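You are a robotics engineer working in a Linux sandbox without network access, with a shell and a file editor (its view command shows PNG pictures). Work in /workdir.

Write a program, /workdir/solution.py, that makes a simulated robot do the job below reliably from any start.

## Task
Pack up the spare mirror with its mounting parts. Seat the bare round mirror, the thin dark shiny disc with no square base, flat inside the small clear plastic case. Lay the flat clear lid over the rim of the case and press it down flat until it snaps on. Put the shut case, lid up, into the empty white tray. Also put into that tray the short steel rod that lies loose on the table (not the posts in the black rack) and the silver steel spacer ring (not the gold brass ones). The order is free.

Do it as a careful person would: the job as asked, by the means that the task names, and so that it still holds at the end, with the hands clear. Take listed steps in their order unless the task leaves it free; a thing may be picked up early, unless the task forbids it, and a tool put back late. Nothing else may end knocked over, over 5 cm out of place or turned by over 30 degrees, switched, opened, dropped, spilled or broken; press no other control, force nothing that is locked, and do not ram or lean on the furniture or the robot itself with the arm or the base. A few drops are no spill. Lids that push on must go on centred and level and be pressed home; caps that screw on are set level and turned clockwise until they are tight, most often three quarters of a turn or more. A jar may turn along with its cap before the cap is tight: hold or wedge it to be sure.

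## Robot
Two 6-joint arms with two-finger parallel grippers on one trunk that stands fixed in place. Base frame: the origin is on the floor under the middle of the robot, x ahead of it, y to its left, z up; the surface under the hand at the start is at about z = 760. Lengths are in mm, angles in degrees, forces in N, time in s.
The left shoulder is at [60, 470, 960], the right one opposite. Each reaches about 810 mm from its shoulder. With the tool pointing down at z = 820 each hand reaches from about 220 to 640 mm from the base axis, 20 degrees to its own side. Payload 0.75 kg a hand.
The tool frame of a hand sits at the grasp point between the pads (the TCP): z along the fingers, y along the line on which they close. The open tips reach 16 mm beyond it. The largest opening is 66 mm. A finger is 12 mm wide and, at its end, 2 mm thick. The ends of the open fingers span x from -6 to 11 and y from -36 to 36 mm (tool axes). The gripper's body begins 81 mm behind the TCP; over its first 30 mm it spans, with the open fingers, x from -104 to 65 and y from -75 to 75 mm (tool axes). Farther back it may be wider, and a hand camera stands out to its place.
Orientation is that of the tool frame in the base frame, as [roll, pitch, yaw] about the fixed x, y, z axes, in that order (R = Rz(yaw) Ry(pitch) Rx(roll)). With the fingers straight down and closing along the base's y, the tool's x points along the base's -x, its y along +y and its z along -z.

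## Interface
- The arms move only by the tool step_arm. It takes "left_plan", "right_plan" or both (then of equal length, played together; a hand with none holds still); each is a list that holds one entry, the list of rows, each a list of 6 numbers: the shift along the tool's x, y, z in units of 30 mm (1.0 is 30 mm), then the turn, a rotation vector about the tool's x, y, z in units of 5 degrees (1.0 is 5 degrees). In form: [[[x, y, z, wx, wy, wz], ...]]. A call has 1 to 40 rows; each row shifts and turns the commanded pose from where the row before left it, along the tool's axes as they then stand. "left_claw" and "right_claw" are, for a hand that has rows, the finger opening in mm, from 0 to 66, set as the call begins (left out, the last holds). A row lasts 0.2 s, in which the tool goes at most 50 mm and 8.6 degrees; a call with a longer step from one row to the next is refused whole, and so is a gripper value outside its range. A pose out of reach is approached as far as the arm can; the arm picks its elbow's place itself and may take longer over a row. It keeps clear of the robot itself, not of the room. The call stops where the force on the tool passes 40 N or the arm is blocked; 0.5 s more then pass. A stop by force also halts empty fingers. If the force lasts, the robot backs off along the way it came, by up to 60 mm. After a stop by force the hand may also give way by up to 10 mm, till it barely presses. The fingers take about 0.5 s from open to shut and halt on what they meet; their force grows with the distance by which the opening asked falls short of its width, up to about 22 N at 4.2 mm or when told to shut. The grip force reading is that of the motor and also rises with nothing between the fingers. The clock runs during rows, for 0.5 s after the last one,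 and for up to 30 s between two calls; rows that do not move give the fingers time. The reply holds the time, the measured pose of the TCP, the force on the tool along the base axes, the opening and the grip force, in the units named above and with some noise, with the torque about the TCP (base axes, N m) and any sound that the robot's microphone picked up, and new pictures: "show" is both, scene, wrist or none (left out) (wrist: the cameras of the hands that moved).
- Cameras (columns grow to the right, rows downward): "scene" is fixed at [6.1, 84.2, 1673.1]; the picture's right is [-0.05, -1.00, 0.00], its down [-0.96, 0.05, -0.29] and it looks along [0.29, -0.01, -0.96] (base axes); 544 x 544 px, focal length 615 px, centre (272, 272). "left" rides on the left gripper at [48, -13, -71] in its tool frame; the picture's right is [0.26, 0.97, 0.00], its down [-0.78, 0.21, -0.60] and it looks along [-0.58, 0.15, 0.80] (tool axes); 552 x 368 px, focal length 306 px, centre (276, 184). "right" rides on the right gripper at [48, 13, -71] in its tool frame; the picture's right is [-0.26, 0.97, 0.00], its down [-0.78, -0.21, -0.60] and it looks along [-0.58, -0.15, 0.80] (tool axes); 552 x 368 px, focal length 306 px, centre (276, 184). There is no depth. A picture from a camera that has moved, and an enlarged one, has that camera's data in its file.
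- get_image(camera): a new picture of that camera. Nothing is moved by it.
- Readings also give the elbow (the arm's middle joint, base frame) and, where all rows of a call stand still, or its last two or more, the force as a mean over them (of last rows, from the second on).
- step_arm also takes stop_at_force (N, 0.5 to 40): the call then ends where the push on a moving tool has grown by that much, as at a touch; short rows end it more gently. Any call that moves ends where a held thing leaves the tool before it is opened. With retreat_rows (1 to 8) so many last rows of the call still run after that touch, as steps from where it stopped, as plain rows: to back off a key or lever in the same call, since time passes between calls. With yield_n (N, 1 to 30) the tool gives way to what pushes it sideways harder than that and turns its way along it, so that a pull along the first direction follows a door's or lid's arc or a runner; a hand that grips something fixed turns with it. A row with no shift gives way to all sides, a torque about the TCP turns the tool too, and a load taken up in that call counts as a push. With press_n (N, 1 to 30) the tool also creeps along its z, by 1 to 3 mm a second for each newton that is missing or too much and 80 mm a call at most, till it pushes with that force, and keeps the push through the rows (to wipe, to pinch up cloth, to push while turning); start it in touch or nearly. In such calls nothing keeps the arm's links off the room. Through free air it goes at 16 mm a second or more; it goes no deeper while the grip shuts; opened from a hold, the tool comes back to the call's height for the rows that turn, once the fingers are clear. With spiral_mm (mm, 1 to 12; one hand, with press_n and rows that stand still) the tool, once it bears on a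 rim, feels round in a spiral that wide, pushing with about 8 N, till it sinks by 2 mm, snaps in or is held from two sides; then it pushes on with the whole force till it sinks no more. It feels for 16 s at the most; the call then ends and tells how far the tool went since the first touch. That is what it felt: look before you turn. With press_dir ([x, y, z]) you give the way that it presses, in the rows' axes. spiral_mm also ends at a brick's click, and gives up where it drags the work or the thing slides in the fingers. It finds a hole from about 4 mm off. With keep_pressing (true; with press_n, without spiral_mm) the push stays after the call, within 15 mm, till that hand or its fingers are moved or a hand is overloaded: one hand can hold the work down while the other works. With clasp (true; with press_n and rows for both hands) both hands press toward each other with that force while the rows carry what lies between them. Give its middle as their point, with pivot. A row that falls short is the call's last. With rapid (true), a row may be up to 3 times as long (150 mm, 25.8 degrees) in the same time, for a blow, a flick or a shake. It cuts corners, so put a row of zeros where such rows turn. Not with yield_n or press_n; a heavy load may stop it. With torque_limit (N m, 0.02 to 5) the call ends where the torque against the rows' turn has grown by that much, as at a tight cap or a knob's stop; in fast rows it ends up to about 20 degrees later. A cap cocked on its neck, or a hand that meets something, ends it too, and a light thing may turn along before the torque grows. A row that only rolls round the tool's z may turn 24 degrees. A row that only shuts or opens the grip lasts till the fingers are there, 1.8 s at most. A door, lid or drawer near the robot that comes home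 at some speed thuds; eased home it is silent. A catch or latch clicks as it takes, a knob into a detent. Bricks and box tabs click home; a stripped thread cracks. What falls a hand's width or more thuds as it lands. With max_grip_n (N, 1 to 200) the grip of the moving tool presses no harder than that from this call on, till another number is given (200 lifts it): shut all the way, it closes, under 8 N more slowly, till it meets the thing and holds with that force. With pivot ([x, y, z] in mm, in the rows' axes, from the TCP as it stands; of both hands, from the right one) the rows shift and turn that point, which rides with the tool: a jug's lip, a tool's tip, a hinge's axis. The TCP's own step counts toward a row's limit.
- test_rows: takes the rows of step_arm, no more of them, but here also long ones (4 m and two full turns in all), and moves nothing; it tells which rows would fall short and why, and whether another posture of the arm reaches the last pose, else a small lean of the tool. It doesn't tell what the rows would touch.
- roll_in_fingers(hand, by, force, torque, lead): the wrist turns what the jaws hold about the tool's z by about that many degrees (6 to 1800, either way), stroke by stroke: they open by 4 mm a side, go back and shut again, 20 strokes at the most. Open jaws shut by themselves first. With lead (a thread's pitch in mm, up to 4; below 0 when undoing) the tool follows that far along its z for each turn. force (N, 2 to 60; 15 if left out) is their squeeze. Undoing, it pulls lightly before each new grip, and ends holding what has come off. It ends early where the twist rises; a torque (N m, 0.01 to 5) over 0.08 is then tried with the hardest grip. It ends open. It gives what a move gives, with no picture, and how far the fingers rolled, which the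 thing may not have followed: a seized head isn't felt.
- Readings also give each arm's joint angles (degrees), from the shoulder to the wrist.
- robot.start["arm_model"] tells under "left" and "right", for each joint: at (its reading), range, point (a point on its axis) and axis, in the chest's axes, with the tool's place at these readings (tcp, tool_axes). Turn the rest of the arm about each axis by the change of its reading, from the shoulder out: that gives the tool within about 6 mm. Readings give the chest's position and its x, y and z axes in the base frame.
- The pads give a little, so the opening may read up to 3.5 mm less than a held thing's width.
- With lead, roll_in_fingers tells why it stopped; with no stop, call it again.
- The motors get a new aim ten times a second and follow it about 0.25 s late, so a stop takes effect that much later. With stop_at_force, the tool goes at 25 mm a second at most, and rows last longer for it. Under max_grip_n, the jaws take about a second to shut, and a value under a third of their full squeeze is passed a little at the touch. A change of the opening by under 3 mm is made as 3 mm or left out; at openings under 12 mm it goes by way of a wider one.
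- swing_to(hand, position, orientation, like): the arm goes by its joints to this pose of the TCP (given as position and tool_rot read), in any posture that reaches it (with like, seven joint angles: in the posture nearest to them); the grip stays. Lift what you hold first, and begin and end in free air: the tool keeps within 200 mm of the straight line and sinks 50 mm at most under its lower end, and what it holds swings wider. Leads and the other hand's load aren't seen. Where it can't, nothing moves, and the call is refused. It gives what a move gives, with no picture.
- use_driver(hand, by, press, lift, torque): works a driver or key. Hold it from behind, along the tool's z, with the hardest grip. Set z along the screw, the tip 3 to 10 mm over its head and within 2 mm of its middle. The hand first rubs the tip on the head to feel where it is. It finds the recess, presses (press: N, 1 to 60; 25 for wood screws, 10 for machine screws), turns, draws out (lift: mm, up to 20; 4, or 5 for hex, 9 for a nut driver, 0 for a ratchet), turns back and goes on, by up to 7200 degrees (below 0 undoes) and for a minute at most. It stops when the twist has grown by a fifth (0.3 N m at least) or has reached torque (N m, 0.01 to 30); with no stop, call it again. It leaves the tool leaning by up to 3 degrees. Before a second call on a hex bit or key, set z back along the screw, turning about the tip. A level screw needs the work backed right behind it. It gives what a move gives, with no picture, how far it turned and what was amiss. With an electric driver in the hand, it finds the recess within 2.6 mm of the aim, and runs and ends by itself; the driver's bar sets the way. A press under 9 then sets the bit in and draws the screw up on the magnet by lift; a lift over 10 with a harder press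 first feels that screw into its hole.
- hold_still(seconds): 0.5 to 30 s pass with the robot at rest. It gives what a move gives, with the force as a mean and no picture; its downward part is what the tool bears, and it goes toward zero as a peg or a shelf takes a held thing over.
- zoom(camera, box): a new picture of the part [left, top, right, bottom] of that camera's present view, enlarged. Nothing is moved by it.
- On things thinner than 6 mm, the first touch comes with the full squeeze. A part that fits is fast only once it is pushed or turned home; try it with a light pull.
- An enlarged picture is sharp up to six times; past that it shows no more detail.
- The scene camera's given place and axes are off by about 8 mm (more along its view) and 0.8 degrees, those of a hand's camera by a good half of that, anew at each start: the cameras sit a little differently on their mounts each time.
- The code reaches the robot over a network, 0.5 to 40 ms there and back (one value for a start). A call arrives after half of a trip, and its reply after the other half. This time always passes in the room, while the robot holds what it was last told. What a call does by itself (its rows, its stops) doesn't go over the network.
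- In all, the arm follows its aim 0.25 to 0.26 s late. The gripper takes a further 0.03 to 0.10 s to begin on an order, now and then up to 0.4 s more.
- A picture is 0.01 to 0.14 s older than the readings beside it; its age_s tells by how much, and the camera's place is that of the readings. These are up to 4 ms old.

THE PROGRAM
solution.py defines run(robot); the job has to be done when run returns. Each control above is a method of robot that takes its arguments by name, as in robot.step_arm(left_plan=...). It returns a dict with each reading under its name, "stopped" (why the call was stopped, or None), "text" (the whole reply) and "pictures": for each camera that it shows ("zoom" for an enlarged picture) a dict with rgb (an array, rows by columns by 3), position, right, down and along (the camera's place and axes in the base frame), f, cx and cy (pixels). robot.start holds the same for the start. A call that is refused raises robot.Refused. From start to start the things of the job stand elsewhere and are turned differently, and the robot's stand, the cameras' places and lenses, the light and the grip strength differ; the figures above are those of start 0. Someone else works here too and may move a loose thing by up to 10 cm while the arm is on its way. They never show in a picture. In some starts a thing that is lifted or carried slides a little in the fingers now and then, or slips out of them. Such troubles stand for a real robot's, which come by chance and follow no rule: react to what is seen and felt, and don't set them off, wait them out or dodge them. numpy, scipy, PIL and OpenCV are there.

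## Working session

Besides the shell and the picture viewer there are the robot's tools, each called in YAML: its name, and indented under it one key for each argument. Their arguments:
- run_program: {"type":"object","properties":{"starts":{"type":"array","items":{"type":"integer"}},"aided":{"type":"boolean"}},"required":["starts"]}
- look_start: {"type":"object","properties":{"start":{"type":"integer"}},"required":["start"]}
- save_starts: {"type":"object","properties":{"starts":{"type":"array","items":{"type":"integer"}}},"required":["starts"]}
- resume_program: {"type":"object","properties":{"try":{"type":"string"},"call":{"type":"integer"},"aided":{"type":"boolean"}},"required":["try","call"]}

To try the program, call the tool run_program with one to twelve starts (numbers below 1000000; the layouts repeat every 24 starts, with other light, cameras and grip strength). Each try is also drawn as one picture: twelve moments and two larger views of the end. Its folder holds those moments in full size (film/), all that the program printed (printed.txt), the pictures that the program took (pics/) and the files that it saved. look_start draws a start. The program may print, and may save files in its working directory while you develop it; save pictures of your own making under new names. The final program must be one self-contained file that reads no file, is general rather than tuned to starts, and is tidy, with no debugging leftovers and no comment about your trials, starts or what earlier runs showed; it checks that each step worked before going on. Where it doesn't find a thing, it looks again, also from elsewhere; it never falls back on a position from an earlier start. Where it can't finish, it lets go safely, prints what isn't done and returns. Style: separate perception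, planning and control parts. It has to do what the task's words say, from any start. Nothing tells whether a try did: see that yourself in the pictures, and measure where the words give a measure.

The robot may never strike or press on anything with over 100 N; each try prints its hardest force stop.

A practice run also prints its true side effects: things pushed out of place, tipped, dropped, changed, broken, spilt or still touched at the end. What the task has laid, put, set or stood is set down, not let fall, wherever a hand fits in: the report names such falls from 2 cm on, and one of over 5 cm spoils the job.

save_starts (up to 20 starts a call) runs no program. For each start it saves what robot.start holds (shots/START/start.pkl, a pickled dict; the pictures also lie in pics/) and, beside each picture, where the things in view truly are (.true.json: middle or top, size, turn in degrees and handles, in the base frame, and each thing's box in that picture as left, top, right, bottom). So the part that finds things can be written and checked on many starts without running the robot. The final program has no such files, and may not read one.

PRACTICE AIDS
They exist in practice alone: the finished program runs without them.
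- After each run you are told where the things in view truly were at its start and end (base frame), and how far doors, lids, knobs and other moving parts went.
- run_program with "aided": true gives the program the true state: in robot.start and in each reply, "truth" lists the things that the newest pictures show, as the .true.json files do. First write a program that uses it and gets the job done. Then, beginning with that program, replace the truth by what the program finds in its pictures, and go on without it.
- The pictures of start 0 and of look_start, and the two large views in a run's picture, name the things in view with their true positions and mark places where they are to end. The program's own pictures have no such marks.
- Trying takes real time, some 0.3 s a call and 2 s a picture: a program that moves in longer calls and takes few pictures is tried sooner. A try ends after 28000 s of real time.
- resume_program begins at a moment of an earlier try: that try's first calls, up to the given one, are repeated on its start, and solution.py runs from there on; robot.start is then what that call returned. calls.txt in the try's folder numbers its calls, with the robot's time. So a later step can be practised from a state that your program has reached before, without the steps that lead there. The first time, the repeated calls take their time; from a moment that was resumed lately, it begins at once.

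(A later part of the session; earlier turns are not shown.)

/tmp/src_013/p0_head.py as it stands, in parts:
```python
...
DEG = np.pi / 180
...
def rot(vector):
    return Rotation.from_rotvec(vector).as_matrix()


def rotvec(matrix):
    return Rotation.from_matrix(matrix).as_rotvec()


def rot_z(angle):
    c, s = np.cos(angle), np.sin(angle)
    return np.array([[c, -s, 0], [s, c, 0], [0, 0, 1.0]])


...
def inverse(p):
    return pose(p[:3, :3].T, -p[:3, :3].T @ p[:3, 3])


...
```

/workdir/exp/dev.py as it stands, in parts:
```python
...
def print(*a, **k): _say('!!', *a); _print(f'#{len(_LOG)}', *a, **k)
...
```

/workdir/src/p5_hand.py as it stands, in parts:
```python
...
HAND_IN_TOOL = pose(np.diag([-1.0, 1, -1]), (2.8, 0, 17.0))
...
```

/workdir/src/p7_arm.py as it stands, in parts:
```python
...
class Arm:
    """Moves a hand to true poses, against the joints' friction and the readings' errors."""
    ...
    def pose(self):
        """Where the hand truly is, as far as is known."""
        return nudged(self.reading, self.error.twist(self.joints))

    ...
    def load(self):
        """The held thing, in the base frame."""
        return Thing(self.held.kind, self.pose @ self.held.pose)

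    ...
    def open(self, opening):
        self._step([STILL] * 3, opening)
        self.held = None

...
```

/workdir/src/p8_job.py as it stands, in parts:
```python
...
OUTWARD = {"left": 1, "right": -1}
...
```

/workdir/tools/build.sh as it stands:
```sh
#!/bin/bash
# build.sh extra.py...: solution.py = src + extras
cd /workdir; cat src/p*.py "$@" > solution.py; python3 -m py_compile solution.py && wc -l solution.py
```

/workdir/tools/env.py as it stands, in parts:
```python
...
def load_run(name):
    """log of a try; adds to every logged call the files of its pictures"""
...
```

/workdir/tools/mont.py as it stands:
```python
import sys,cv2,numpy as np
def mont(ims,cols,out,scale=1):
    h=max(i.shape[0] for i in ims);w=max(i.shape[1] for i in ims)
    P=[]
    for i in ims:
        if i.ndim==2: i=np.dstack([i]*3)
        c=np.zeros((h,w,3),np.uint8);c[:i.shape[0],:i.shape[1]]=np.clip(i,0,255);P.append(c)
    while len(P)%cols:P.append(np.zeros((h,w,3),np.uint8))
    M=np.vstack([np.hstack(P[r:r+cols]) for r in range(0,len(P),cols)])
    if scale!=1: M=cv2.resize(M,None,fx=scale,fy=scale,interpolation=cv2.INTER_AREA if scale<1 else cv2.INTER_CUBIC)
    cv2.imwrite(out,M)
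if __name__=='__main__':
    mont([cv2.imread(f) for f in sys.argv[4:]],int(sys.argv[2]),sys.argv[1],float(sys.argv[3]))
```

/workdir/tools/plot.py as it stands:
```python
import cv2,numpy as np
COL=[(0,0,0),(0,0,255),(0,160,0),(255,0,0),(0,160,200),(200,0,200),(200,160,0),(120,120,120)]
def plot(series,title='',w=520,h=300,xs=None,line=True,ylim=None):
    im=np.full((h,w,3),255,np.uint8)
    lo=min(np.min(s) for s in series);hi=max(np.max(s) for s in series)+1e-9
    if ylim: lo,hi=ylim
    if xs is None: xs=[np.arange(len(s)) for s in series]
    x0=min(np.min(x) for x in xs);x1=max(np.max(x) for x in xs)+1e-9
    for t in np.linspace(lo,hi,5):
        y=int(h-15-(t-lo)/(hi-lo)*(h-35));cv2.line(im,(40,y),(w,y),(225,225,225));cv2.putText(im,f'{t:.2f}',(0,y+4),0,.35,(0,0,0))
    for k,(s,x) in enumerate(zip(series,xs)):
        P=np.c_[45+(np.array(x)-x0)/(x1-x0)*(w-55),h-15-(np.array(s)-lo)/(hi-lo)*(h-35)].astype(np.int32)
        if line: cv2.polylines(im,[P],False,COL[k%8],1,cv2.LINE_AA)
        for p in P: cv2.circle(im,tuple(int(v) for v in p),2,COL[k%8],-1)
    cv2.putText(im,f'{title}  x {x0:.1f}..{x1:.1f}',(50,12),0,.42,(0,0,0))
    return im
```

```bash
cd /workdir && cat exp/dev.py tools/ed.py tools/env.py tools/see.py tools/cmp.py; ls; ls runs 2>/dev/null | tail -40
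```

```text
# ---- DEV recorder ----
import pickle, time, traceback
_LOG, _VIEWS, _TRACE = [], [], []
_run = run
np.set_printoptions(precision=1, suppress=True, linewidth=200)
def _say(*a): _TRACE.append(f'#{len(_LOG)} ' + ' '.join(str(x) for x in a))
_print = print
def print(*a, **k): _say('!!', *a); _print(f'#{len(_LOG)}', *a, **k)
def _ps(p): return f'({p[0,3]:.1f},{p[1,3]:.1f},{p[2,3]:.1f} y{heading(p)/DEG:.1f} t{np.arccos(min(1,p[2,2]))/DEG:.1f})'
class _Rec:
    def __init__(s, r): s._r = r; s.start = r.start; s.Refused = r.Refused
    def __getattr__(s, n):
        def f(**k):
            r = getattr(s._r, n)(**k)
            d = {a: b for a, b in r.items() if a != 'pictures'}
            d['pictures'] = {c: {a: b for a, b in p.items() if a != 'rgb'} for c, p in r.get('pictures', {}).items()}
            _LOG.append((n, k, d))
            if n == 'step_arm':
                h = 'left' if 'left_plan' in k else 'right'
                extra = {a: b for a, b in r.items() if a not in ('t', 'text', 'pictures', 'truth', 'stops so far') and not a.startswith(('left', 'right', 'chest')) and b}
                if extra or _PRESSING: _say('  ', extra, k.get('press_n', ''), 'F', r[h + '_force'], 'p', r[h + '_position'])
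            return r
        return f
def _wrap(cls, name, after):
    old = getattr(cls, name)
    def new(self, *a, **k):
        before = dict(getattr(self, 'things', {}))
        out = old(self, *a, **k); after(self, out, before, *a); return out
    setattr(cls, name, new)
def _after_glance(j, ok, before, arm, kind):
    t, o = j.things[kind], before[kind]
    _say(f'  {arm.side[0]} sees {kind.name}:', f'{_ps(t.pose)} {"kept" if t is o else "moved"} {np.linalg.norm(t.xy-o.xy):.1f} s{t.support:.2f} v{t.shown:.2f}' if ok else 'NO', 'hand', _ps(arm.pose), '' if arm.located else 'UNLOCATED')
    _VIEWS[-1].update(kind=kind.name, ok=ok, thing=t.pose, before=o.pose)
def _after_look(arm, v, before, board):
    arm.located = bool(arm.error.fixes) and arm.error.fixes[-1][0] is arm.joints
    if v is None: _say('look failed', arm.mount is None)
    _VIEWS.append(dict(call=len(_LOG), side=arm.side, pose=v and v.pose, mount=arm.mount, opening=arm.opening, located=arm.located, held0=arm.held and arm.held.pose,
                       load=arm.held and (arm.held.kind.name, arm.load.pose)))
def _after_jlook(j, v, before, arm):
    if arm.held is not None:
        _VIEWS[-1].update(load=(arm.held.kind.name, arm.load.pose))
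        _say('  held', arm.held.kind.name, _ps(arm.held.pose), f'w{arm.opening:.1f}', '' if arm.located else 'UNLOCATED')
def _after_spot(j, ok, b, kind, edges, *a):
    _say(f'  spot {kind.name}:', f'{_ps(j.things[kind].pose)} s{j.things[kind].support:.2f}' if ok else 'NO')
    _SPOTS.append(dict(call=len(_LOG), kind=kind.name, ok=ok, thing=ok and j.things[kind].pose, pose=edges.view.pose))
_SPOTS = []
_wrap(Job, 'glance', _after_glance)
_wrap(Job, 'look', _after_jlook)
_wrap(Arm, 'look', _after_look)
_wrap(Job, 'spot', _after_spot)
_wrap(Job, 'plan', lambda j, p, b, kind, base: _say(f'PLAN {kind.name} -> {base and base.name} {p.side} cost {p.cost:.1f}'))
_wrap(Arm, 'grip', lambda a, o, b, f: _say(f'  grip w{a.opening:.1f}'))
_PRESSING, _press = [], Arm.press
def _new_press(a):
    _PRESSING.append(1)
    try: _press(a)
    finally: _PRESSING.clear()
Arm.press = _new_press
_lower, _move = Arm.lower, Arm.move
def _new_lower(a, T):
    steps = []
    a.move = lambda *t, **k: (_move(a, *t, **k), steps.append(f'{t[-1][2,3]-T[2,3]:.0f}>{a.pose[2,3]-T[2,3]:.1f}/{a.force[2]:.0f}N'))
    try: _lower(a, T)
    finally: del a.move
    _say('  lowered', *steps, 'off', twist_between(T, a.pose) / np.r_[1, 1, 1, DEG, DEG, DEG])
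Arm.lower = _new_lower
def _spy(name):
    old = globals()[name]
    def new(thing, view):
        out = old(thing, view); _say(f'  {name} {thing.kind.name}', out)
        if 'kind' not in _VIEWS[-1] or thing.kind is CASE: _VIEWS[-1].update(kind=thing.kind.name, ok=out == (name != 'is_gone'), thing=thing.pose, before=thing.pose)
        return out
    globals()[name] = new
_spy('is_gone'); _spy('is_just_there')
def run(robot):
    try: _run(_Rec(robot))
    except Exception: print(traceback.format_exc())
    _print('calls', len(_LOG), 'pics', sum(len(l[2]['pictures']) for l in _LOG), 'cpu', round(time.process_time()))
    st = {a: b for a, b in robot.start.items() if a != 'pictures'}
    pickle.dump(dict(start=st, log=_LOG, views=_VIEWS, spots=_SPOTS), open('log.pkl', 'wb'))
    open('trace.txt', 'w').write('\n'.join(_TRACE) + '\n')
def sub(f, a, b):
    f='/workdir/src/'+f if '/' not in f else f
    s=open(f).read(); assert s.count(a)==1,(f,a,s.count(a))
    open(f,'w').write(s.replace(a,b))
def between(f, a, b, new):
    """replace from the start of a up to the start of b (b=None: the end)"""
    f='/workdir/src/'+f if '/' not in f else f
    s=open(f).read(); assert s.count(a)==1,(f,a,s.count(a)); i=s.index(a); j=len(s) if b is None else s.index(b,i+1)
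    open(f,'w').write(s[:i]+new+s[j:])
import glob,sys,pickle,json,time
sys.path.insert(0,'/workdir/tools')
from plot import plot
from mont import mont
for _f in sorted(glob.glob('/workdir/src/p*.py')): exec(compile(open(_f).read(),_f,'exec'))
np.set_printoptions(precision=2,suppress=True,linewidth=200)
def bgr(im): return np.ascontiguousarray(np.clip(im,0,255).astype(np.uint8)[...,::-1])
def dots(im,P,col=(0,255,0),r=1):
    for p in np.reshape(P,(-1,2)):
        if np.all(np.abs(p)<5000): cv2.circle(im,(int(round(p[0]*8)),int(round(p[1]*8))),int(r*8),col,-1,cv2.LINE_AA,3)
    return im
def read_pose(r,h): return pose(Rotation.from_euler('xyz',r[h+'_tool_rot'],degrees=True).as_matrix(),r[h+'_position'])
def crop(v,wire,size=340,pad=1.25,gamma=True,col=(0,255,0)):
    px=v.project(wire).mean(1);c=(px.min(0)+px.max(0))/2;h=max((px.max(0)-px.min(0)).max()/2*pad,10)
    k=size/(2*h);M=np.array([[k,0,size/2-k*c[0]],[0,k,size/2-k*c[1]]])
    im=cv2.warpAffine(v.rgb,M,(size,size),flags=cv2.INTER_CUBIC)
    if gamma:
        lo,hi=np.percentile(im,[1,99.5]);im=(im-lo*.7)/(hi-lo*.7+1)*255
    return dots(bgr(im),px@M[:,:2].T+M[:,2],col,r=1)
NAMES={'round mirror':'MIRROR','clear optics case':'CASE','optics case lid':'LID','steel post':'ROD','steel spacer':'SPACER','drying tray':'TRAY'}
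def truths(lst):
    out={}
    for e in lst:
        if 'centre' in e and e['name'] in NAMES:
            k=globals()[NAMES[e['name']]];out[k]=lying(k,e['centre'][:2],(e['yaw']+(90 if k is ROD else 0))*DEG,e['foot_top_z'][0])
    return out
def layout(n):
    out={}
    for m in (n%24,n%24+24):
        for c in('scene','left','right'):
            try: out.update(truths(json.load(open(f'/workdir/shots/{m}/pics/000_{c}.true.json'))['things']))
            except OSError: pass
    return out
KN={k.name:k for k in KINDS}
def load_run(name):
    """log of a try; adds to every logged call the files of its pictures"""
    d=glob.glob(f'/workdir/runs/{name}*')[0];L=pickle.load(open(d+'/log.pkl','rb'))
    files=sorted(f for f in glob.glob(d+'/pics/*.png') if not f.split('/')[-1].startswith('000'));it=iter(files)
    for n,k,r in L['log']:
        for c,p in r['pictures'].items():
            p['file']=next(it);assert p['file'].endswith(c+'.png'),(p['file'],c)
    L['dir']=d
    return L
def get_view(L,e):
    p=L['log'][e['call']-1][2]['pictures'][e['side']]
    v=View({**p,'rgb':cv2.imread(p['file'])[...,::-1]});v.pose=e['pose'];mask_fingers(v,e['mount'],e['opening']);return v
def true_things(r):
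    return {NAMES[e['name']]:e for e in (r.get('truth') or []) if e['name'] in NAMES and 'centre' in e}
def frame_of(L):
    """2D rigid map board frame -> base frame, from things at rest that were seen"""
    A,B=[],[]
    for e in L['views']:
        if e.get('ok') and e['kind'] not in('tray',):
            k=KN[e['kind']];t=true_things(L['log'][e['call']-1][2]).get([n for n in NAMES.values() if globals()[n] is k][0])
            if t: A.append(e['thing'][:2,3]);B.append(t['centre'][:2])
    A,B=np.array(A)@[1,1j],np.array(B)@[1,1j];w=np.ones(len(A))
    for _ in range(5):
        a,b=np.average(A,weights=w),np.average(B,weights=w);s=(w*(B-b)*np.conj(A-a)).sum()/(w*abs(A-a)**2).sum();w=1/(0.5+abs((A-a)*s+b-B)**2)
    return (lambda p:(p[0]+1j*p[1]-a)*s+b),s
def kname(k): return [n for n in NAMES.values() if globals()[n] is k][0]
class Replay:
    """a robot that gives back the logged scene pictures from a call on"""
    def __init__(s,L,i): s.L,s.i=L,i
    def _next(s,**k):
        r=s.L['log'][s.i][2];s.i+=1
        return {'pictures':{c:{**p,'rgb':cv2.imread(p['file'])[...,::-1]} for c,p in r['pictures'].items()}}
    get_image=zoom=_next
PLACES=Grid((200, -260), (541, 441), 20).points().reshape(-1, 2)
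def surveys(L):
    """(call, view, board) for each survey of a try"""
    board=None
    for i,(n,k,r) in enumerate(L['log']):
        if n=='get_image':
            v=photograph(Replay(L,i),PLACES,board and board.scene_pose);board=board or Board([v],BOARD)
            yield i+1,v,board
"""see.py run call... : overlays of the looks at these calls"""
exec(open('/workdir/tools/env.py').read())
L=load_run(sys.argv[1]);calls=[int(x) for x in sys.argv[2:]];ims=[];k=1.4 if len(calls)>1 else 2.6
for e in L['views']:
    if e['call'] in calls:
        v=get_view(L,e);im=bgr(cv2.resize(v.rgb,None,fx=k,fy=k,interpolation=cv2.INTER_CUBIC))
        def draw(t,col): dots(im,(v.project(apply(t.pose,t.wire(v))).mean(1)+.5)*k-.5,col,1.1)
        if 'kind' in e: draw(Thing(KN[e['kind']],e['thing']),(0,255,0) if e['ok'] else (0,0,255))
        if e.get('load'): draw(Thing(KN[e['load'][0]],e['load'][1]),(255,0,255))
        cv2.putText(im,f"#{e['call']} {e.get('kind')}",(5,18),0,0.6,(0,255,255),2);ims.append(im)
mont(ims,min(2,len(ims)),'/workdir/v/a.png')
"""cmp.py run [kinds]: estimates against the truth (aided tries)"""
exec(open('/workdir/tools/env.py').read())
L=load_run(sys.argv[1]);M,s=frame_of(L);only=sys.argv[2:]
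print('scale',round(abs(s),4),'turn',round(np.angle(s)/DEG,2))
def line(call,tag,k,p):
    t=true_things(L['log'][call-1][2]).get(kname(k))
    if only and not any(o in k.name for o in only): return
    if not t: return
    c=apply(p,[0,0,k.height/2]);d=M(c)-(t['centre'][0]+1j*t['centre'][1]);dy=0 if k.round else wrap(heading(p)+np.angle(s)-(t['yaw']+90*(k is ROD))*DEG,np.pi)/DEG
    print(f"#{call:3d} {tag} {k.name:11s} true {t['centre']} y{t['yaw']:.0f} t{t['tilt']}  err {d.real:5.1f} {d.imag:5.1f} {c[2]-t['centre'][2]:5.1f} y{dy:5.1f} t{np.arccos(min(1,p[2,2]))/DEG:.1f}")
rows=[]
for e in L['views']:
    if e.get('load'): rows.append((e['call'],'held',KN[e['load'][0]],e['load'][1]))
    if e.get('ok'): rows.append((e['call'],'seen',KN[e['kind']],e['thing']))
for e in L.get('spots',[]):
    if e['ok']: rows.append((e['call'],'spot',KN[e['kind']],e['thing']))
for r in sorted(rows,key=lambda r:r[0]): line(*r)
__pycache__
exp
pics
runs
shots
solution.py
src
start0
tools
v
003_start0
004_start0
004_start1
005_start0
005_start4
006_start0
006_start4
007_start4
008_start12
008_start13
008_start15
008_start21
008_start22
008_start3
008_start5
008_start7
009_start0
010_start0
011_start0
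012_start0
013_start0
013_start1
013_start2
013_start3
014_start4
014_start5
014_start6
014_start7
015_start4
016_start10
016_start11
016_start12
016_start4
016_start8
016_start9
```

```bash
cd /workdir && sed -n 1,45p runs/016_start9/trace.txt | cut -c1-220; cat > /tmp/a1.py <<'E'
exec(open('/workdir/tools/env.py').read())
L=load_run('016_start9')
for i in range(20,36):
    n,k,r=L['log'][i]
    if n=='step_arm':
        h='left' if 'left_plan' in k else 'right'
        print(i+1,h,len(k[h+'_plan'][0]),r[h+'_position'],r[h+'_tool_rot'],r[h+'_joint angles'],r[h+'_elbow'],r[h+'_force'],{a:b for a,b in r.items() if a not in ('t','text','pictures','truth') and not a.startswith(('left','right','chest')) and b})
print(L['log'][27][2]['text'])
print(L['start']['arm_model']['left'])
E
python3 /tmp/a1.py
```

```text
#7   spot tray: (289.0,181.3,760.0 y140.6 t0.0) s1.00
#7   spot case: (395.6,31.6,760.0 y70.2 t0.0) s1.00
#7   spot lid: (350.8,-146.1,760.0 y89.8 t0.0) s1.00
#7   spot rod: (448.2,-75.5,760.0 y47.5 t0.0) s1.00
#7   spot spacer ring: (233.3,5.2,760.0 y-0.0 t0.0) s0.98
#7   spot mirror: (228.3,-65.4,760.0 y0.0 t0.0) s1.00
#7 PLAN case -> None left cost 4.0
#11   l sees case: NO hand (389.7,16.6,802.4 y70.5 t0.4) 
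#13   l sees case: NO hand (377.5,-13.9,821.9 y70.1 t0.5) 
#15   l sees case: NO hand (385.8,4.1,822.5 y95.7 t0.3) 
#15 !! the case is not where it was
#22   spot tray: (289.0,181.3,760.0 y140.6 t0.0) s1.00
#22   spot case: (314.5,30.0,760.0 y69.3 t0.0) s1.00
#22   spot lid: (350.7,-146.1,760.0 y89.7 t0.0) s1.00
#22   spot rod: (448.2,-75.5,760.0 y47.6 t0.0) s1.00
#22   spot spacer ring: (233.3,5.3,760.0 y-0.0 t0.0) s0.98
#22   spot mirror: (228.2,-65.4,760.0 y0.0 t0.0) s0.97
#22 PLAN mirror -> case left cost 5.2
#24   l sees mirror: (227.4,-65.2,760.0 y0.0 t0.0) moved 0.8 s0.83 v1.00 hand (226.8,-56.4,793.8 y45.0 t2.2) 
#26   l sees mirror: (227.7,-65.7,760.0 y0.0 t0.0) moved 0.5 s0.78 v1.00 hand (226.1,-58.7,777.8 y44.4 t1.2) 
#31   lowered 4>12.9/4N 2>12.7/5N 0>12.5/4N 0>12.4/4N 0>12.2/3N off [-0.1  3.7 12.2  0.8  0.1 -0.1]
#32   grip w0.0
#32 !! the left hand does not hold the mirror
#32 !! the left hand does not hold the mirror
#40   spot tray: (289.0,181.3,760.1 y140.6 t0.0) s1.00
#40   spot case: (314.5,30.0,760.0 y69.3 t0.0) s1.00
#40   spot lid: (350.7,-146.1,760.0 y89.7 t0.0) s1.00
#40   spot rod: (448.2,-75.5,760.0 y47.6 t0.0) s1.00
#40   spot spacer ring: (233.3,5.3,760.0 y-0.0 t0.0) s0.98
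#40   spot mirror: (228.1,-65.4,760.0 y0.0 t0.0) s0.97
#40 PLAN mirror -> case right cost 5.4
#44   r sees mirror: (227.8,-65.7,759.9 y0.0 t0.0) moved 0.5 s0.95 v1.00 hand (226.1,-64.3,803.8 y0.2 t0.7) 
#46   r sees mirror: (228.1,-65.2,759.9 y0.0 t0.0) moved 0.6 s0.93 v1.00 hand (228.9,-66.4,770.2 y0.0 t0.3) 
#49   lowered 4>4.3/5N 2>1.8/5N 0>-0.5/4N off [ 2.2  0.1 -0.5  0.1 -0.3 -0.2]
#50   grip w24.4
#52   held mirror (-2.2,0.0,-1.0 y0.0 t0.3) w24.4 
#54   held mirror (-2.2,-0.0,-1.0 y-0.0 t0.3) w24.4 
#54   r sees case: (315.1,30.4,760.0 y69.8 t0.0) moved 0.7 s0.98 v0.60 hand (307.8,5.0,795.3 y-20.8 t0.4) 
#57   held mirror (-2.2,-0.0,-1.0 y0.0 t0.3) w24.4 
#57   is_gone case False
#61   lowered 4>4.1/3N 2>0.7/5N 0>-0.0/3N off [ 0.8  2.1 -0.   0.   0.   0. ]
#64   r sees mirror: (315.9,31.7,764.0 y-20.1 t0.0) moved 0.9 s0.89 v1.00 hand (317.1,30.6,803.9 y-20.5 t0.1) 
#64 PLAN lid -> case right cost 3.9
#66   r sees lid: (350.8,-146.3,760.0 y89.8 t0.0) moved 0.3 s0.95 v1.00 hand (351.1,-168.3,810.5 y89.8 t1.1) 
#68   r sees lid: (350.8,-146.2,759.9 y89.8 t0.0) moved 0.1 s0.90 v1.00 hand (349.9,-154.1,769.3 y89.8 t0.4) 
23 left 39 [227.6, -53.6, 807.8] [-179.8, 4.2, -137.6] [73.6, 51.1, 0.0, 57.4, -4.0, 73.2, 117.2] [136.1, 210.1, 1101.9] [3.0, -6.3, 5.7] {}
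24 left 1 [227.5, -53.5, 807.4] [-179.8, 4.2, -137.6] [73.6, 51.1, 0.0, 57.4, -4.0, 73.2, 117.2] [136.1, 210.1, 1101.9] [2.1, -6.1, 6.2] {}
25 left 4 [226.7, -55.5, 791.6] [-179.3, 3.3, -138.3] [73.6, 52.2, 0.0, 58.5, -3.4, 70.1, 116.4] [137.1, 208.0, 1097.1] [2.1, -8.7, 3.9] {}
26 left 1 [226.7, -55.4, 791.2] [-179.3, 3.3, -138.3] [73.6, 52.2, 0.0, 58.6, -3.4, 70.1, 116.4] [137.1, 208.0, 1097.1] [1.5, -7.4, 4.9] {}
27 left 7 [227.9, -58.3, 788.0] [-179.0, 3.0, -137.9] [73.5, 52.8, 0.0, 57.9, -3.3, 69.7, 116.7] [138.1, 206.0, 1094.0] [-3.5, 9.7, 4.3] {}
28 left 5 [228.0, -58.3, 787.8] [-179.0, 3.0, -137.9] [73.5, 52.8, 0.0, 57.9, -3.3, 69.7, 116.7] [138.1, 206.0, 1094.0] [-2.8, 9.7, 4.6] {}
29 left 6 [228.1, -58.3, 787.6] [-179.0, 3.0, -137.9] [73.5, 52.9, 0.0, 57.9, -3.3, 69.7, 116.7] [138.1, 206.0, 1094.0] [-2.9, 8.3, 4.3] {}
30 left 6 [228.2, -58.3, 787.5] [-179.0, 3.0, -137.9] [73.5, 52.9, 0.0, 57.9, -3.3, 69.6, 116.7] [138.1, 206.0, 1094.0] [-2.0, 7.4, 4.4] {}
31 left 6 [228.1, -58.4, 787.3] [-179.0, 3.0, -137.9] [73.5, 52.9, 0.0, 57.9, -3.3, 69.6, 116.7] [138.1, 206.0, 1093.1] [-3.2, 7.7, 3.2] {}
32 left 6 [228.1, -58.4, 785.4] [-179.1, 2.9, -137.5] [73.4, 53.2, 0.0, 57.8, -3.2, 69.5, 117.0] [139.0, 206.1, 1092.0] [-3.9, 12.7, 3.0] {}
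33 left 3 [228.2, -58.3, 785.2] [-179.1, 2.9, -137.5] [73.4, 53.2, 0.0, 57.8, -3.2, 69.5, 117.0] [139.0, 206.1, 1092.0] [-0.6, -1.4, 3.7] {}
34 left 9 [228.5, -58.2, 913.3] [-179.3, 3.2, -136.9] [73.5, 46.0, 0.0, 46.4, -3.2, 88.4, 116.6] [133.1, 223.2, 1125.1] [-2.5, 5.4, -8.2] {}
35 left 33 [298.4, 510.1, 1010.4] [178.9, -0.7, 178.2] [-8.5, -21.1, 0.0, 120.9, -1.3, 80.7, -10.2] [7.9, 461.8, 1260.9] [-10.5, -2.9, -8.0] {}
t: 58.1
left_position: [228.0, -58.3, 787.8]
left_tool_rot: [-179.0, 3.0, -137.9]
left_force: [-2.8, 9.7, 4.6]
left_moment: [0.4, 0.03, -0.01]
left_width: 42.2
left_finger_force: 0.0
left_joint angles: [73.5, 52.8, 0.0, 57.9, -3.3, 69.7, 116.7]
left_elbow: [138.1, 206.0, 1094.0]
left hand out of reach, approached as far as the arm can: row 2 (row 2: the arm would meet the robot's body; short by 3.0 mm and 0.0 degrees)
right_position: [303.0, -459.6, 1008.8]
right_tool_rot: [179.2, -1.2, -179.9]
right_force: [-0.8, -0.6, -1.2]
right_moment: [0.01, 0.03, -0.06]
right_width: 65.9
right_finger_force: 0.0
right_joint angles: [1.7, -20.2, 0.0, 120.5, 0.9, 81.0, 1.4]
right_elbow: [12.1, -471.1, 1261.9]
left joints allow a turn about the tool's z of: [80.0, 0.0]
chest position: [-0.0, 0.2, 960.1]
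chest axes: [[1.0, 0.0, 0.0], [0.0, 1.0, 0.0], [0.0, 0.0, 1.0]]
{'at': [42.6, 15.91, 0.0, 82.51, 0.02, 82.37, 42.49], 'range': [[-175.0, 175.0], [-104.0, 70.0], [0.0, 0.0], [2.0, 178.0], [-175.0, 175.0], [-105.0, 126.0], [-175.0, 175.0]], 'point': [[60.0, 470.0, -48.0], [60.0, 470.0, 0.0], [60.0, 470.0, 0.0], [162.7, 375.6, 272.2], [308.3, 241.6, 242.9], [381.1, 174.7, 228.2], [380.1, 175.6, 123.5]], 'axis': [[0.0, 0.0, -1.0], [0.6769, 0.7361, 0.0], [0.0, 0.0, 0.0], [0.6769, 0.7361, 0.0], [-0.7281, 0.6696, 0.1465], [0.6769, 0.7361, -0.0003], [0.0104, -0.0092, 0.9999]], 'slides': [False, False, False, False, False, False, False], 'tcp': [379.1, 176.5, 28.5], 'tool_axes': [[-1.0, 0.0011, 0.0096], [0.0012, 1.0, 0.0092], [-0.0096, 0.0092, -0.9999]]}
```

```bash
cd /workdir && cat > /tmp/a2.py <<'E'
import pickle,glob,re
for f in sorted(glob.glob('/workdir/runs/01*/log.pkl')):
    L=pickle.load(open(f,'rb'))
    for i,(n,k,r) in enumerate(L['log']):
        for line in r.get('text','').split('\n'):
            if not re.match(r'(t|left_\w+( angles)?|right_\w+( angles)?|chest \w+|left joints allow.*|right joints allow.*):',line) and 'picture' not in line and line.strip():
                print(f.split('/')[-2],i+1,n,line[:220])
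E
python3 /tmp/a2.py | grep -v "truth" | head -60; ls exp; python3 - <<'E'
import pickle
L=pickle.load(open('/workdir/runs/016_start9/log.pkl','rb'))
print(L['log'][27][2].keys())
print({k:v for k,v in L['log'][27][2].items() if k not in('text','truth')})
E
```

```text
ctl.py
dev.py
e1.py
e2.py
kin.py
stiff.py
dict_keys(['stopped', 'text', 't', 'left_position', 'left_tool_rot', 'left_force', 'left_moment', 'left_width', 'left_finger_force', 'left_joint angles', 'left_elbow', 'left hand out of reach, approached as far as the arm can', 'right_position', 'right_tool_rot', 'right_force', 'right_moment', 'right_width', 'right_finger_force', 'right_joint angles', 'right_elbow', "left joints allow a turn about the tool's z of", 'chest position', 'chest axes', 'truth', 'pictures'])
{'stopped': None, 't': 58.1, 'left_position': [228.0, -58.3, 787.8], 'left_tool_rot': [-179.0, 3.0, -137.9], 'left_force': [-2.8, 9.7, 4.6], 'left_moment': [0.4, 0.03, -0.01], 'left_width': 42.2, 'left_finger_force': 0.0, 'left_joint angles': [73.5, 52.8, 0.0, 57.9, -3.3, 69.7, 116.7], 'left_elbow': [138.1, 206.0, 1094.0], 'left hand out of reach, approached as far as the arm can': "row 2 (row 2: the arm would meet the robot's body; short by 3.0 mm and 0.0 degrees)", 'right_position': [303.0, -459.6, 1008.8], 'right_tool_rot': [179.2, -1.2, -179.9], 'right_force': [-0.8, -0.6, -1.2], 'right_moment': [0.01, 0.03, -0.06], 'right_width': 65.9, 'right_finger_force': 0.0, 'right_joint angles': [1.7, -20.2, 0.0, 120.5, 0.9, 81.0, 1.4], 'right_elbow': [12.1, -471.1, 1261.9], "left joints allow a turn about the tool's z of": [80.0, 0.0], 'chest position': [-0.0, 0.2, 960.1], 'chest axes': [[1.0, 0.0, 0.0], [0.0, 1.0, 0.0], [0.0, 0.0, 1.0]], 'pictures': {}}Traceback (most recent call last):
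  File "/tmp/a2.py", line 4, in <module>
    for i,(n,k,r) in enumerate(L['log']):
                               ~^^^^^^^
TypeError: list indices must be integers or slices, not str
```

```bash
cd /workdir && cat > /tmp/a2.py <<'E'
import pickle,glob,re,sys
for f in sorted(glob.glob('/workdir/runs/%s*/log.pkl'%(sys.argv[1] if len(sys.argv)>1 else '01'))):
    L=pickle.load(open(f,'rb'))
    if not isinstance(L,dict): continue
    for i,(n,k,r) in enumerate(L['log']):
        for a,b in r.items():
            if 'reach' in a: print(f.split('/')[-2],i+1,a[:5],r[a[:5].strip()+'_position'],b[:200])
E
python3 /tmp/a2.py | head -60
cat > exp/reach.py <<'E'

# ---- experiment: what test_rows says ----
import pickle, time
def run(robot):
    out = []
    for side in ('left', 'right'):
        arm = Arm(robot, side)
        tool = arm.reading @ inverse(HAND_IN_TOOL)
        s = OUTWARD[side]
        for x, y, yaw in ((228, -65, 45), (228, -65, 0), (228, -65, -45), (300, -100, 0), (200, 0, 0), (700, 0, 0)):
            target = pose(rot_z(s * yaw * DEG), (x, s * y, 765)) @ inverse(HAND_IN_TOOL)
            step = inverse(tool) @ target
            row = np.r_[step[:3, 3] / 30, rotvec(step[:3, :3]) / (5 * DEG)].tolist()
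            t0 = time.time()
            r = robot.test_rows(**{f'{side}_plan': [[row]]})
            print(side, x, y, yaw, round(time.time() - t0, 2), {k: v for k, v in r.items() if k != 'text'})
    print(r['text'])
E
tools/build.sh exp/reach.py
```

```text
012_start0 267 left  [216.4, 57.3, 836.5] row 3 (row 3: the arm would meet the robot's body; short by 10.0 mm and 1.0 degrees)
012_start0 286 left  [200.6, 49.6, 847.3] row 16 (row 16: the arm would meet the robot's body; short by 7.0 mm and 6.0 degrees)
012_start0 288 left  [200.4, 49.8, 847.3] row 2 (row 2: the arm would meet the robot's body; short by 20.0 mm and 2.0 degrees)
012_start0 290 left  [200.2, 50.1, 847.4] row 2 (row 2: the arm would meet the robot's body; short by 6.0 mm and 2.0 degrees)
012_start0 292 left  [200.0, 50.3, 847.4] row 7 (row 7: the arm would meet the robot's body; short by 4.0 mm and 1.0 degrees)
014_start4 32 right [225.9, -59.5, 790.7] row 6 (row 6: the arm would meet the robot's body; short by 3.0 mm and 0.0 degrees)
014_start4 34 right [225.5, -59.9, 789.8] row 3 (row 3: the arm would meet the robot's body; short by 3.0 mm and 0.0 degrees)
016_start4 31 right [224.6, -59.2, 791.7] row 5 (row 5: the arm would meet the robot's body; short by 4.0 mm and 0.0 degrees)
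016_start4 40 right [226.4, -59.5, 781.0] row 2 (row 2: the arm would meet the robot's body; short by 4.0 mm and 0.0 degrees)
016_start9 23 left  [227.6, -53.6, 807.8] row 39 (row 39: the arm would meet the robot's body; short by 4.0 mm and 0.0 degrees)
016_start9 25 left  [226.7, -55.5, 791.6] row 3 (row 3: the arm would meet the robot's body; short by 7.0 mm and 1.0 degrees)
016_start9 27 left  [227.9, -58.3, 788.0] row 5 (row 5: the arm would meet the robot's body; short by 4.0 mm and 0.0 degrees)
016_start9 28 left  [228.0, -58.3, 787.8] row 2 (row 2: the arm would meet the robot's body; short by 3.0 mm and 0.0 degrees)
016_start9 29 left  [228.1, -58.3, 787.6] row 5 (row 5: the arm would meet the robot's body; short by 3.0 mm and 0.0 degrees)
016_start9 30 left  [228.2, -58.3, 787.5] row 3 (row 3: the arm would meet the robot's body; short by 3.0 mm and 0.0 degrees)
016_start9 31 left  [228.1, -58.4, 787.3] row 3 (row 3: the arm would meet the robot's body; short by 3.0 mm and 0.0 degrees)
1814 solution.py
```

run_program:
  starts: [9]
  aided: true

```text
start 9: the program ran to its end; ended at 0 s after 12 calls; force stops 0; side effects: none; picture: runs/017_start9/film.png
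truly, at the start (base frame, mm): round mirror middle [227.0, -60.0, 763.0], turned -151.0 degrees; edge case top [394.0, 38.0, 764.0], turned 70.0 degrees; clear optics case middle [394.0, 38.0, 771.0], turned 70.0 degrees; drying tray top [287.0, 187.0, 761.0], turned -39.0 degrees; steel post middle [447.0, -69.0, 766.0], turned 138.0 degrees; drying tray middle [287.0, 187.0, 769.0], turned -39.0 degrees; steel spacer middle [232.0, 11.0, 765.0], turned -46.0 degrees; lid middle [520.0, 210.0, 810.0], turned -90.0 degrees; crystal jar middle [520.0, 210.0, 786.0], turned -90.0 degrees; thumbscrew middle [508.0, 133.0, 775.0], turned -90.0 degrees; lid middle [535.0, 385.0, 943.0], turned -90.0 degrees; lab beaker middle [535.0, 290.0, 807.0], turned -90.0 degrees; thumbscrew middle [508.0, 87.0, 775.0], turned -90.0 degrees; screw tray middle [520.0, 100.0, 771.0], turned -90.0 degrees; thumbscrew middle [532.0, 110.0, 775.0], turned -90.0 degrees; thumbscrew middle [532.0, 64.0, 775.0], turned -90.0 degrees
truly, at the end (base frame, mm): round mirror middle [227.0, -60.0, 763.0], turned -151.0 degrees; edge case top [394.0, 38.0, 764.0], turned 70.0 degrees; clear optics case middle [394.0, 38.0, 771.0], turned 70.0 degrees; drying tray top [287.0, 187.0, 761.0], turned -39.0 degrees; steel post middle [447.0, -69.0, 766.0], turned 138.0 degrees; drying tray middle [287.0, 187.0, 769.0], turned -39.0 degrees; steel spacer middle [232.0, 11.0, 765.0], turned -46.0 degrees; lid middle [520.0, 210.0, 810.0], turned -90.0 degrees; crystal jar middle [520.0, 210.0, 786.0], turned -90.0 degrees; thumbscrew middle [508.0, 133.0, 775.0], turned -90.0 degrees; lid middle [535.0, 385.0, 943.0], turned -90.0 degrees; lab beaker middle [535.0, 290.0, 807.0], turned -90.0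 degrees; thumbscrew middle [508.0, 87.0, 775.0], turned -90.0 degrees; screw tray middle [520.0, 100.0, 771.0], turned -90.0 degrees; thumbscrew middle [532.0, 110.0, 775.0], turned -90.0 degrees; thumbscrew middle [532.0, 64.0, 775.0], turned -90.0 degrees
 700 0 0 0.08 {'stopped': None, 'right hand would fall short': 'row 1 (row 1: the arm is stretched; short by 302.0 mm and 0.0 degrees; no clear posture reaches the last pose from here)', 'truth': [{'name': 'round mirror', 'centre': [227.0, -60.0, 763.0], 'size': [25.0, 25.0, 6.0], 'yaw': -151.0, 'tilt': 0, 'foot_top_z': [760.0, 766.0]}, {'name': 'edge case', 'top': [394.0, 38.0, 764.0], 'size': [64.0, 44.0], 'yaw': 70.0}, {'name': 'clear optics case', 'centre': [394.0, 38.0, 771.0], 'size': [70.0, 50.0, 22.0], 'yaw': 70.0, 'tilt': 0, 'foot_top_z': [760.0, 782.0]}, {'name': 'drying tray', 'top': [287.0, 187.0, 761.0], 'size': [138.0, 98.0], 'yaw': -39.0}, {'name': 'steel post', 'centre': [447.0, -69.0, 766.0], 'size': [13.0, 50.0, 13.0], 'yaw': 138.0, 'tilt': 0, 'foot_top_z': [760.0, 773.0]}, {'name': 'drying tray', 'centre': [287.0, 187.0, 769.0], 'size': [150.0, 110.0, 18.0], 'yaw': -39.0, 'tilt': 0, 'foot_top_z': [760.0, 778.0]}, {'name': 'steel spacer', 'centre': [232.0, 11.0, 765.0], 'size': [25.0, 25.0, 11.0], 'yaw': -46.0, 'tilt': 0, 'foot_top_z': [760.0, 771.0]}, {'name': 'lid', 'centre': [520.0, 210.0, 810.0], 'size': [44.0, 44.0, 13.0], 'yaw': -90.0, 'tilt': 0, 'foot_top_z': [803.0, 816.0]}, {'name': 'crystal jar', 'centre': [520.0, 210.0, 786.0], 'size': [52.0, 52.0, 53.0], 'yaw': -90.0, 'tilt': 0, 'foot_top_z': [760.0, 813.0]}, {'name': 'thumbscrew', 'centre': [508.0, 133.0, 775.0], 'size': [18.0, 18.0, 22.0], 'yaw': -90.0, 'tilt': 0, 'foot_top_z': [764.0, 786.0]}, {'name': 'lid', 'centre': [535.0, 385.0,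 943.0], 'size': [36.0, 36.0, 16.0], 'yaw': -90.0, 'tilt': 0, 'foot_top_z': [935.0, 951.0]}, {'name': 'lab beaker', 'centre': [535.0, 290.0, 807.0], 'size': [75.0, 71.0, 95.0], 'yaw': -90.0, 'tilt': 0, 'foot_top_z': [760.0, 855.0]}, {'name': 'thumbscrew', 'centre': [508.0, 87.0, 775.0], 'size': [18.0, 18.0, 22.0], 'yaw': -90.0, 'tilt': 0, 'foot_top_z': [764.0, 786.0]}, {'name': 'screw tray', 'centre': [520.0, 100.0, 771.0], 'size': [110.0, 80.0, 22.0], 'yaw': -90.0, 'tilt': 0, 'foot_top_z': [760.0, 782.0]}, {'name': 'thumbscrew', 'centre': [532.0, 110.0, 775.0], 'size': [18.0, 18.0, 22.0], 'yaw': -90.0, 'tilt': 0, 'foot_top_z': [764.0, 786.0]}, {'name': 'thumbscrew', 'centre': [532.0, 64.0, 775.0], 'size': [18.0, 18.0, 22.0], 'yaw': -90.0, 'tilt': 0, 'foot_top_z': [764.0, 786.0]}], 'pictures': {}}
right hand would fall short: row 1 (row 1: the arm is stretched; short by 302.0 mm and 0.0 degrees; no clear posture reaches the last pose from here)
```

```bash
cd /workdir && cat > exp/reach.py <<'E'

# ---- experiment: what test_rows says ----
import pickle, time
def run(robot):
    out = []
    for side in ('left', 'right'):
        arm = Arm(robot, side)
        tool = arm.reading @ inverse(HAND_IN_TOOL)
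        s = OUTWARD[side]
        for z in (765, 810, 880):
            for y in range(-90, 331, 30):
                for yaw in range(-150, 151, 30):
                    for lean in ((0, -8, 8) if z == 765 and side == 'left' else (0,)):
                        xs = np.arange(300, 119, -5.0)
                        poses = [tool] + [pose(rot_z(s * yaw * DEG) @ rot([0, lean * DEG, 0]), (x, s * y, z)) @ inverse(HAND_IN_TOOL) for x in xs]
                        rows = []
                        for a, b in zip(poses, poses[1:]):
                            step = inverse(a) @ b
                            rows.append(np.r_[step[:3, 3] / 30, rotvec(step[:3, :3]) / (5 * DEG)].tolist())
                        try: text = robot.test_rows(**{f'{side}_plan': [rows]})['text']
                        except robot.Refused as e: text = 'REFUSED ' + str(e)
                        out.append((side, z, y, yaw, lean, text))
    pickle.dump(dict(out=out, start={a: b for a, b in robot.start.items() if a != 'pictures'}), open('reach.pkl', 'wb'))
    print(len(out))
E
tools/build.sh exp/reach.py
```

```text
1821 solution.py
```

run_program:
  starts: [9]
  aided: true

```text
start 9: the program ran to its end; ended at 5 s after 1320 calls; force stops 0; side effects: none; picture: runs/018_start9/film.png
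truly, at the start (base frame, mm): round mirror middle [227.0, -60.0, 763.0], turned -151.0 degrees; edge case top [394.0, 38.0, 764.0], turned 70.0 degrees; clear optics case middle [394.0, 38.0, 771.0], turned 70.0 degrees; drying tray top [287.0, 187.0, 761.0], turned -39.0 degrees; steel post middle [447.0, -69.0, 766.0], turned 138.0 degrees; drying tray middle [287.0, 187.0, 769.0], turned -39.0 degrees; steel spacer middle [232.0, 11.0, 765.0], turned -46.0 degrees; lid middle [520.0, 210.0, 810.0], turned -90.0 degrees; crystal jar middle [520.0, 210.0, 786.0], turned -90.0 degrees; thumbscrew middle [508.0, 133.0, 775.0], turned -90.0 degrees; lid middle [535.0, 385.0, 943.0], turned -90.0 degrees; lab beaker middle [535.0, 290.0, 807.0], turned -90.0 degrees; thumbscrew middle [508.0, 87.0, 775.0], turned -90.0 degrees; screw tray middle [520.0, 100.0, 771.0], turned -90.0 degrees; thumbscrew middle [532.0, 110.0, 775.0], turned -90.0 degrees; thumbscrew middle [532.0, 64.0, 775.0], turned -90.0 degrees
truly, at the end (base frame, mm): round mirror middle [227.0, -60.0, 763.0], turned -151.0 degrees; edge case top [394.0, 38.0, 764.0], turned 70.0 degrees; clear optics case middle [394.0, 38.0, 771.0], turned 70.0 degrees; drying tray top [287.0, 187.0, 761.0], turned -39.0 degrees; steel post middle [447.0, -69.0, 766.0], turned 138.0 degrees; drying tray middle [287.0, 187.0, 769.0], turned -39.0 degrees; steel spacer middle [232.0, 11.0, 765.0], turned -46.0 degrees; lid middle [520.0, 210.0, 810.0], turned -90.0 degrees; crystal jar middle [520.0, 210.0, 786.0], turned -90.0 degrees; thumbscrew middle [508.0, 133.0, 775.0], turned -90.0 degrees; lid middle [535.0, 385.0, 943.0], turned -90.0 degrees; lab beaker middle [535.0, 290.0, 807.0], turned -90.0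 degrees; thumbscrew middle [508.0, 87.0, 775.0], turned -90.0 degrees; screw tray middle [520.0, 100.0, 771.0], turned -90.0 degrees; thumbscrew middle [532.0, 110.0, 775.0], turned -90.0 degrees; thumbscrew middle [532.0, 64.0, 775.0], turned -90.0 degrees
1320
```

```bash
cd /workdir && cat > /tmp/a3.py <<'E'
import pickle,re,numpy as np
D=pickle.load(open('/workdir/runs/018_start9/reach.pkl','rb'))['out']
import collections
print(collections.Counter(re.sub(r'[\d.]+','N',o[-1])[:200] for o in D).most_common(8))
for o in D[40:44]: print(o)
E
python3 /tmp/a3.py
```

```text
[('every row is in reach', 234), ("left hand would fall short: row N, N, N, N, N, N, N, N, N, N, N, N, N, N, N, N, N, N, N, N, N, N, N (row N: the arm would meet the robot's body; short by N mm and N degrees; no clear posture reaches t", 171), ('left hand would fall short: row N, N, N, N, N, N, N, N, N, N, N, N, N, N, N, N, N, N, N, N, N, N, N, N, N, N, N, N, N, N, N, N, N, N, N, N, N (row N: joint N at its end (N is at the shoulder); short b', 110), ("left hand would fall short: row N, N, N, N, N, N, N, N, N, N, N, N, N, N, N, N, N, N, N (row N: the arm would meet the robot's body; short by N mm and N degrees; no clear posture reaches the last pose", 89), ('right hand would fall short: row N, N, N, N, N, N, N, N, N, N, N, N, N, N, N, N, N, N, N, N, N, N, N, N, N, N, N, N, N, N, N, N, N, N, N, N, N (row N: joint N at its end (N is at the shoulder); short ', 62), ("right hand would fall short: row N, N, N, N, N, N, N, N, N, N, N, N, N, N, N, N, N, N, N (row N: the arm would meet the robot's body; short by N mm and N degrees; no clear posture reaches the last pos", 62), ("left hand would fall short: row N, N, N, N, N, N, N, N, N, N, N, N, N, N, N, N, N, N, N, N, N, N, N, N (row N: the arm would meet the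 robot's body; short by N mm and N degrees; no clear posture reache", 45), ('left hand would fall short: row N, N, N, N, N, N, N, N, N, N, N, N, N, N, N, N, N, N, N, N, N, N, N, N, N, N, N, N, N, N, N, N, N, N, N, N, N (row N: the arm would meet the other arm; short by N mm an', 43)]
('left', 765, -60, -90, -8, "left hand would fall short: row 15, 16, 17, 18, 19, 20, 21, 22, 23, 24, 25, 26, 27, 28, 29, 30, 31, 32, 33, 34, 35, 36, 37 (row 15: the arm would meet the robot's body; short by 4.0 mm and 0.0 degrees; no clear posture reaches the last pose from here)")
('left', 765, -60, -90, 8, 'left hand would fall short: row 1, 2, 3, 4, 5, 15, 16, 17, 18, 19, 20, 21, 22, 23, 24, 25, 26, 27, 28, 29, 30, 31, 32, 33, 34, 35, 36, 37 (row 1: joint 2 at its end (1 is at the shoulder); short by 14.0 mm and 4.0 degrees; no clear posture reaches the last pose from here)')
('left', 765, -60, -60, 0, "left hand would fall short: row 15, 16, 17, 18, 19, 20, 21, 22, 23, 24, 25, 26, 27, 28, 29, 30, 31, 32, 33, 34, 35, 36, 37 (row 15: the arm would meet the robot's body; short by 7.0 mm and 0.0 degrees; no clear posture reaches the last pose from here)")
('left', 765, -60, -60, -8, "left hand would fall short: row 14, 15, 16, 17, 18, 19, 20, 21, 22, 23, 24, 25, 26, 27, 28, 29, 30, 31, 32, 33, 34, 35, 36, 37 (row 14: the arm would meet the robot's body; short by 8.0 mm and 0.0 degrees; no clear posture reaches the last pose from here)")
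```

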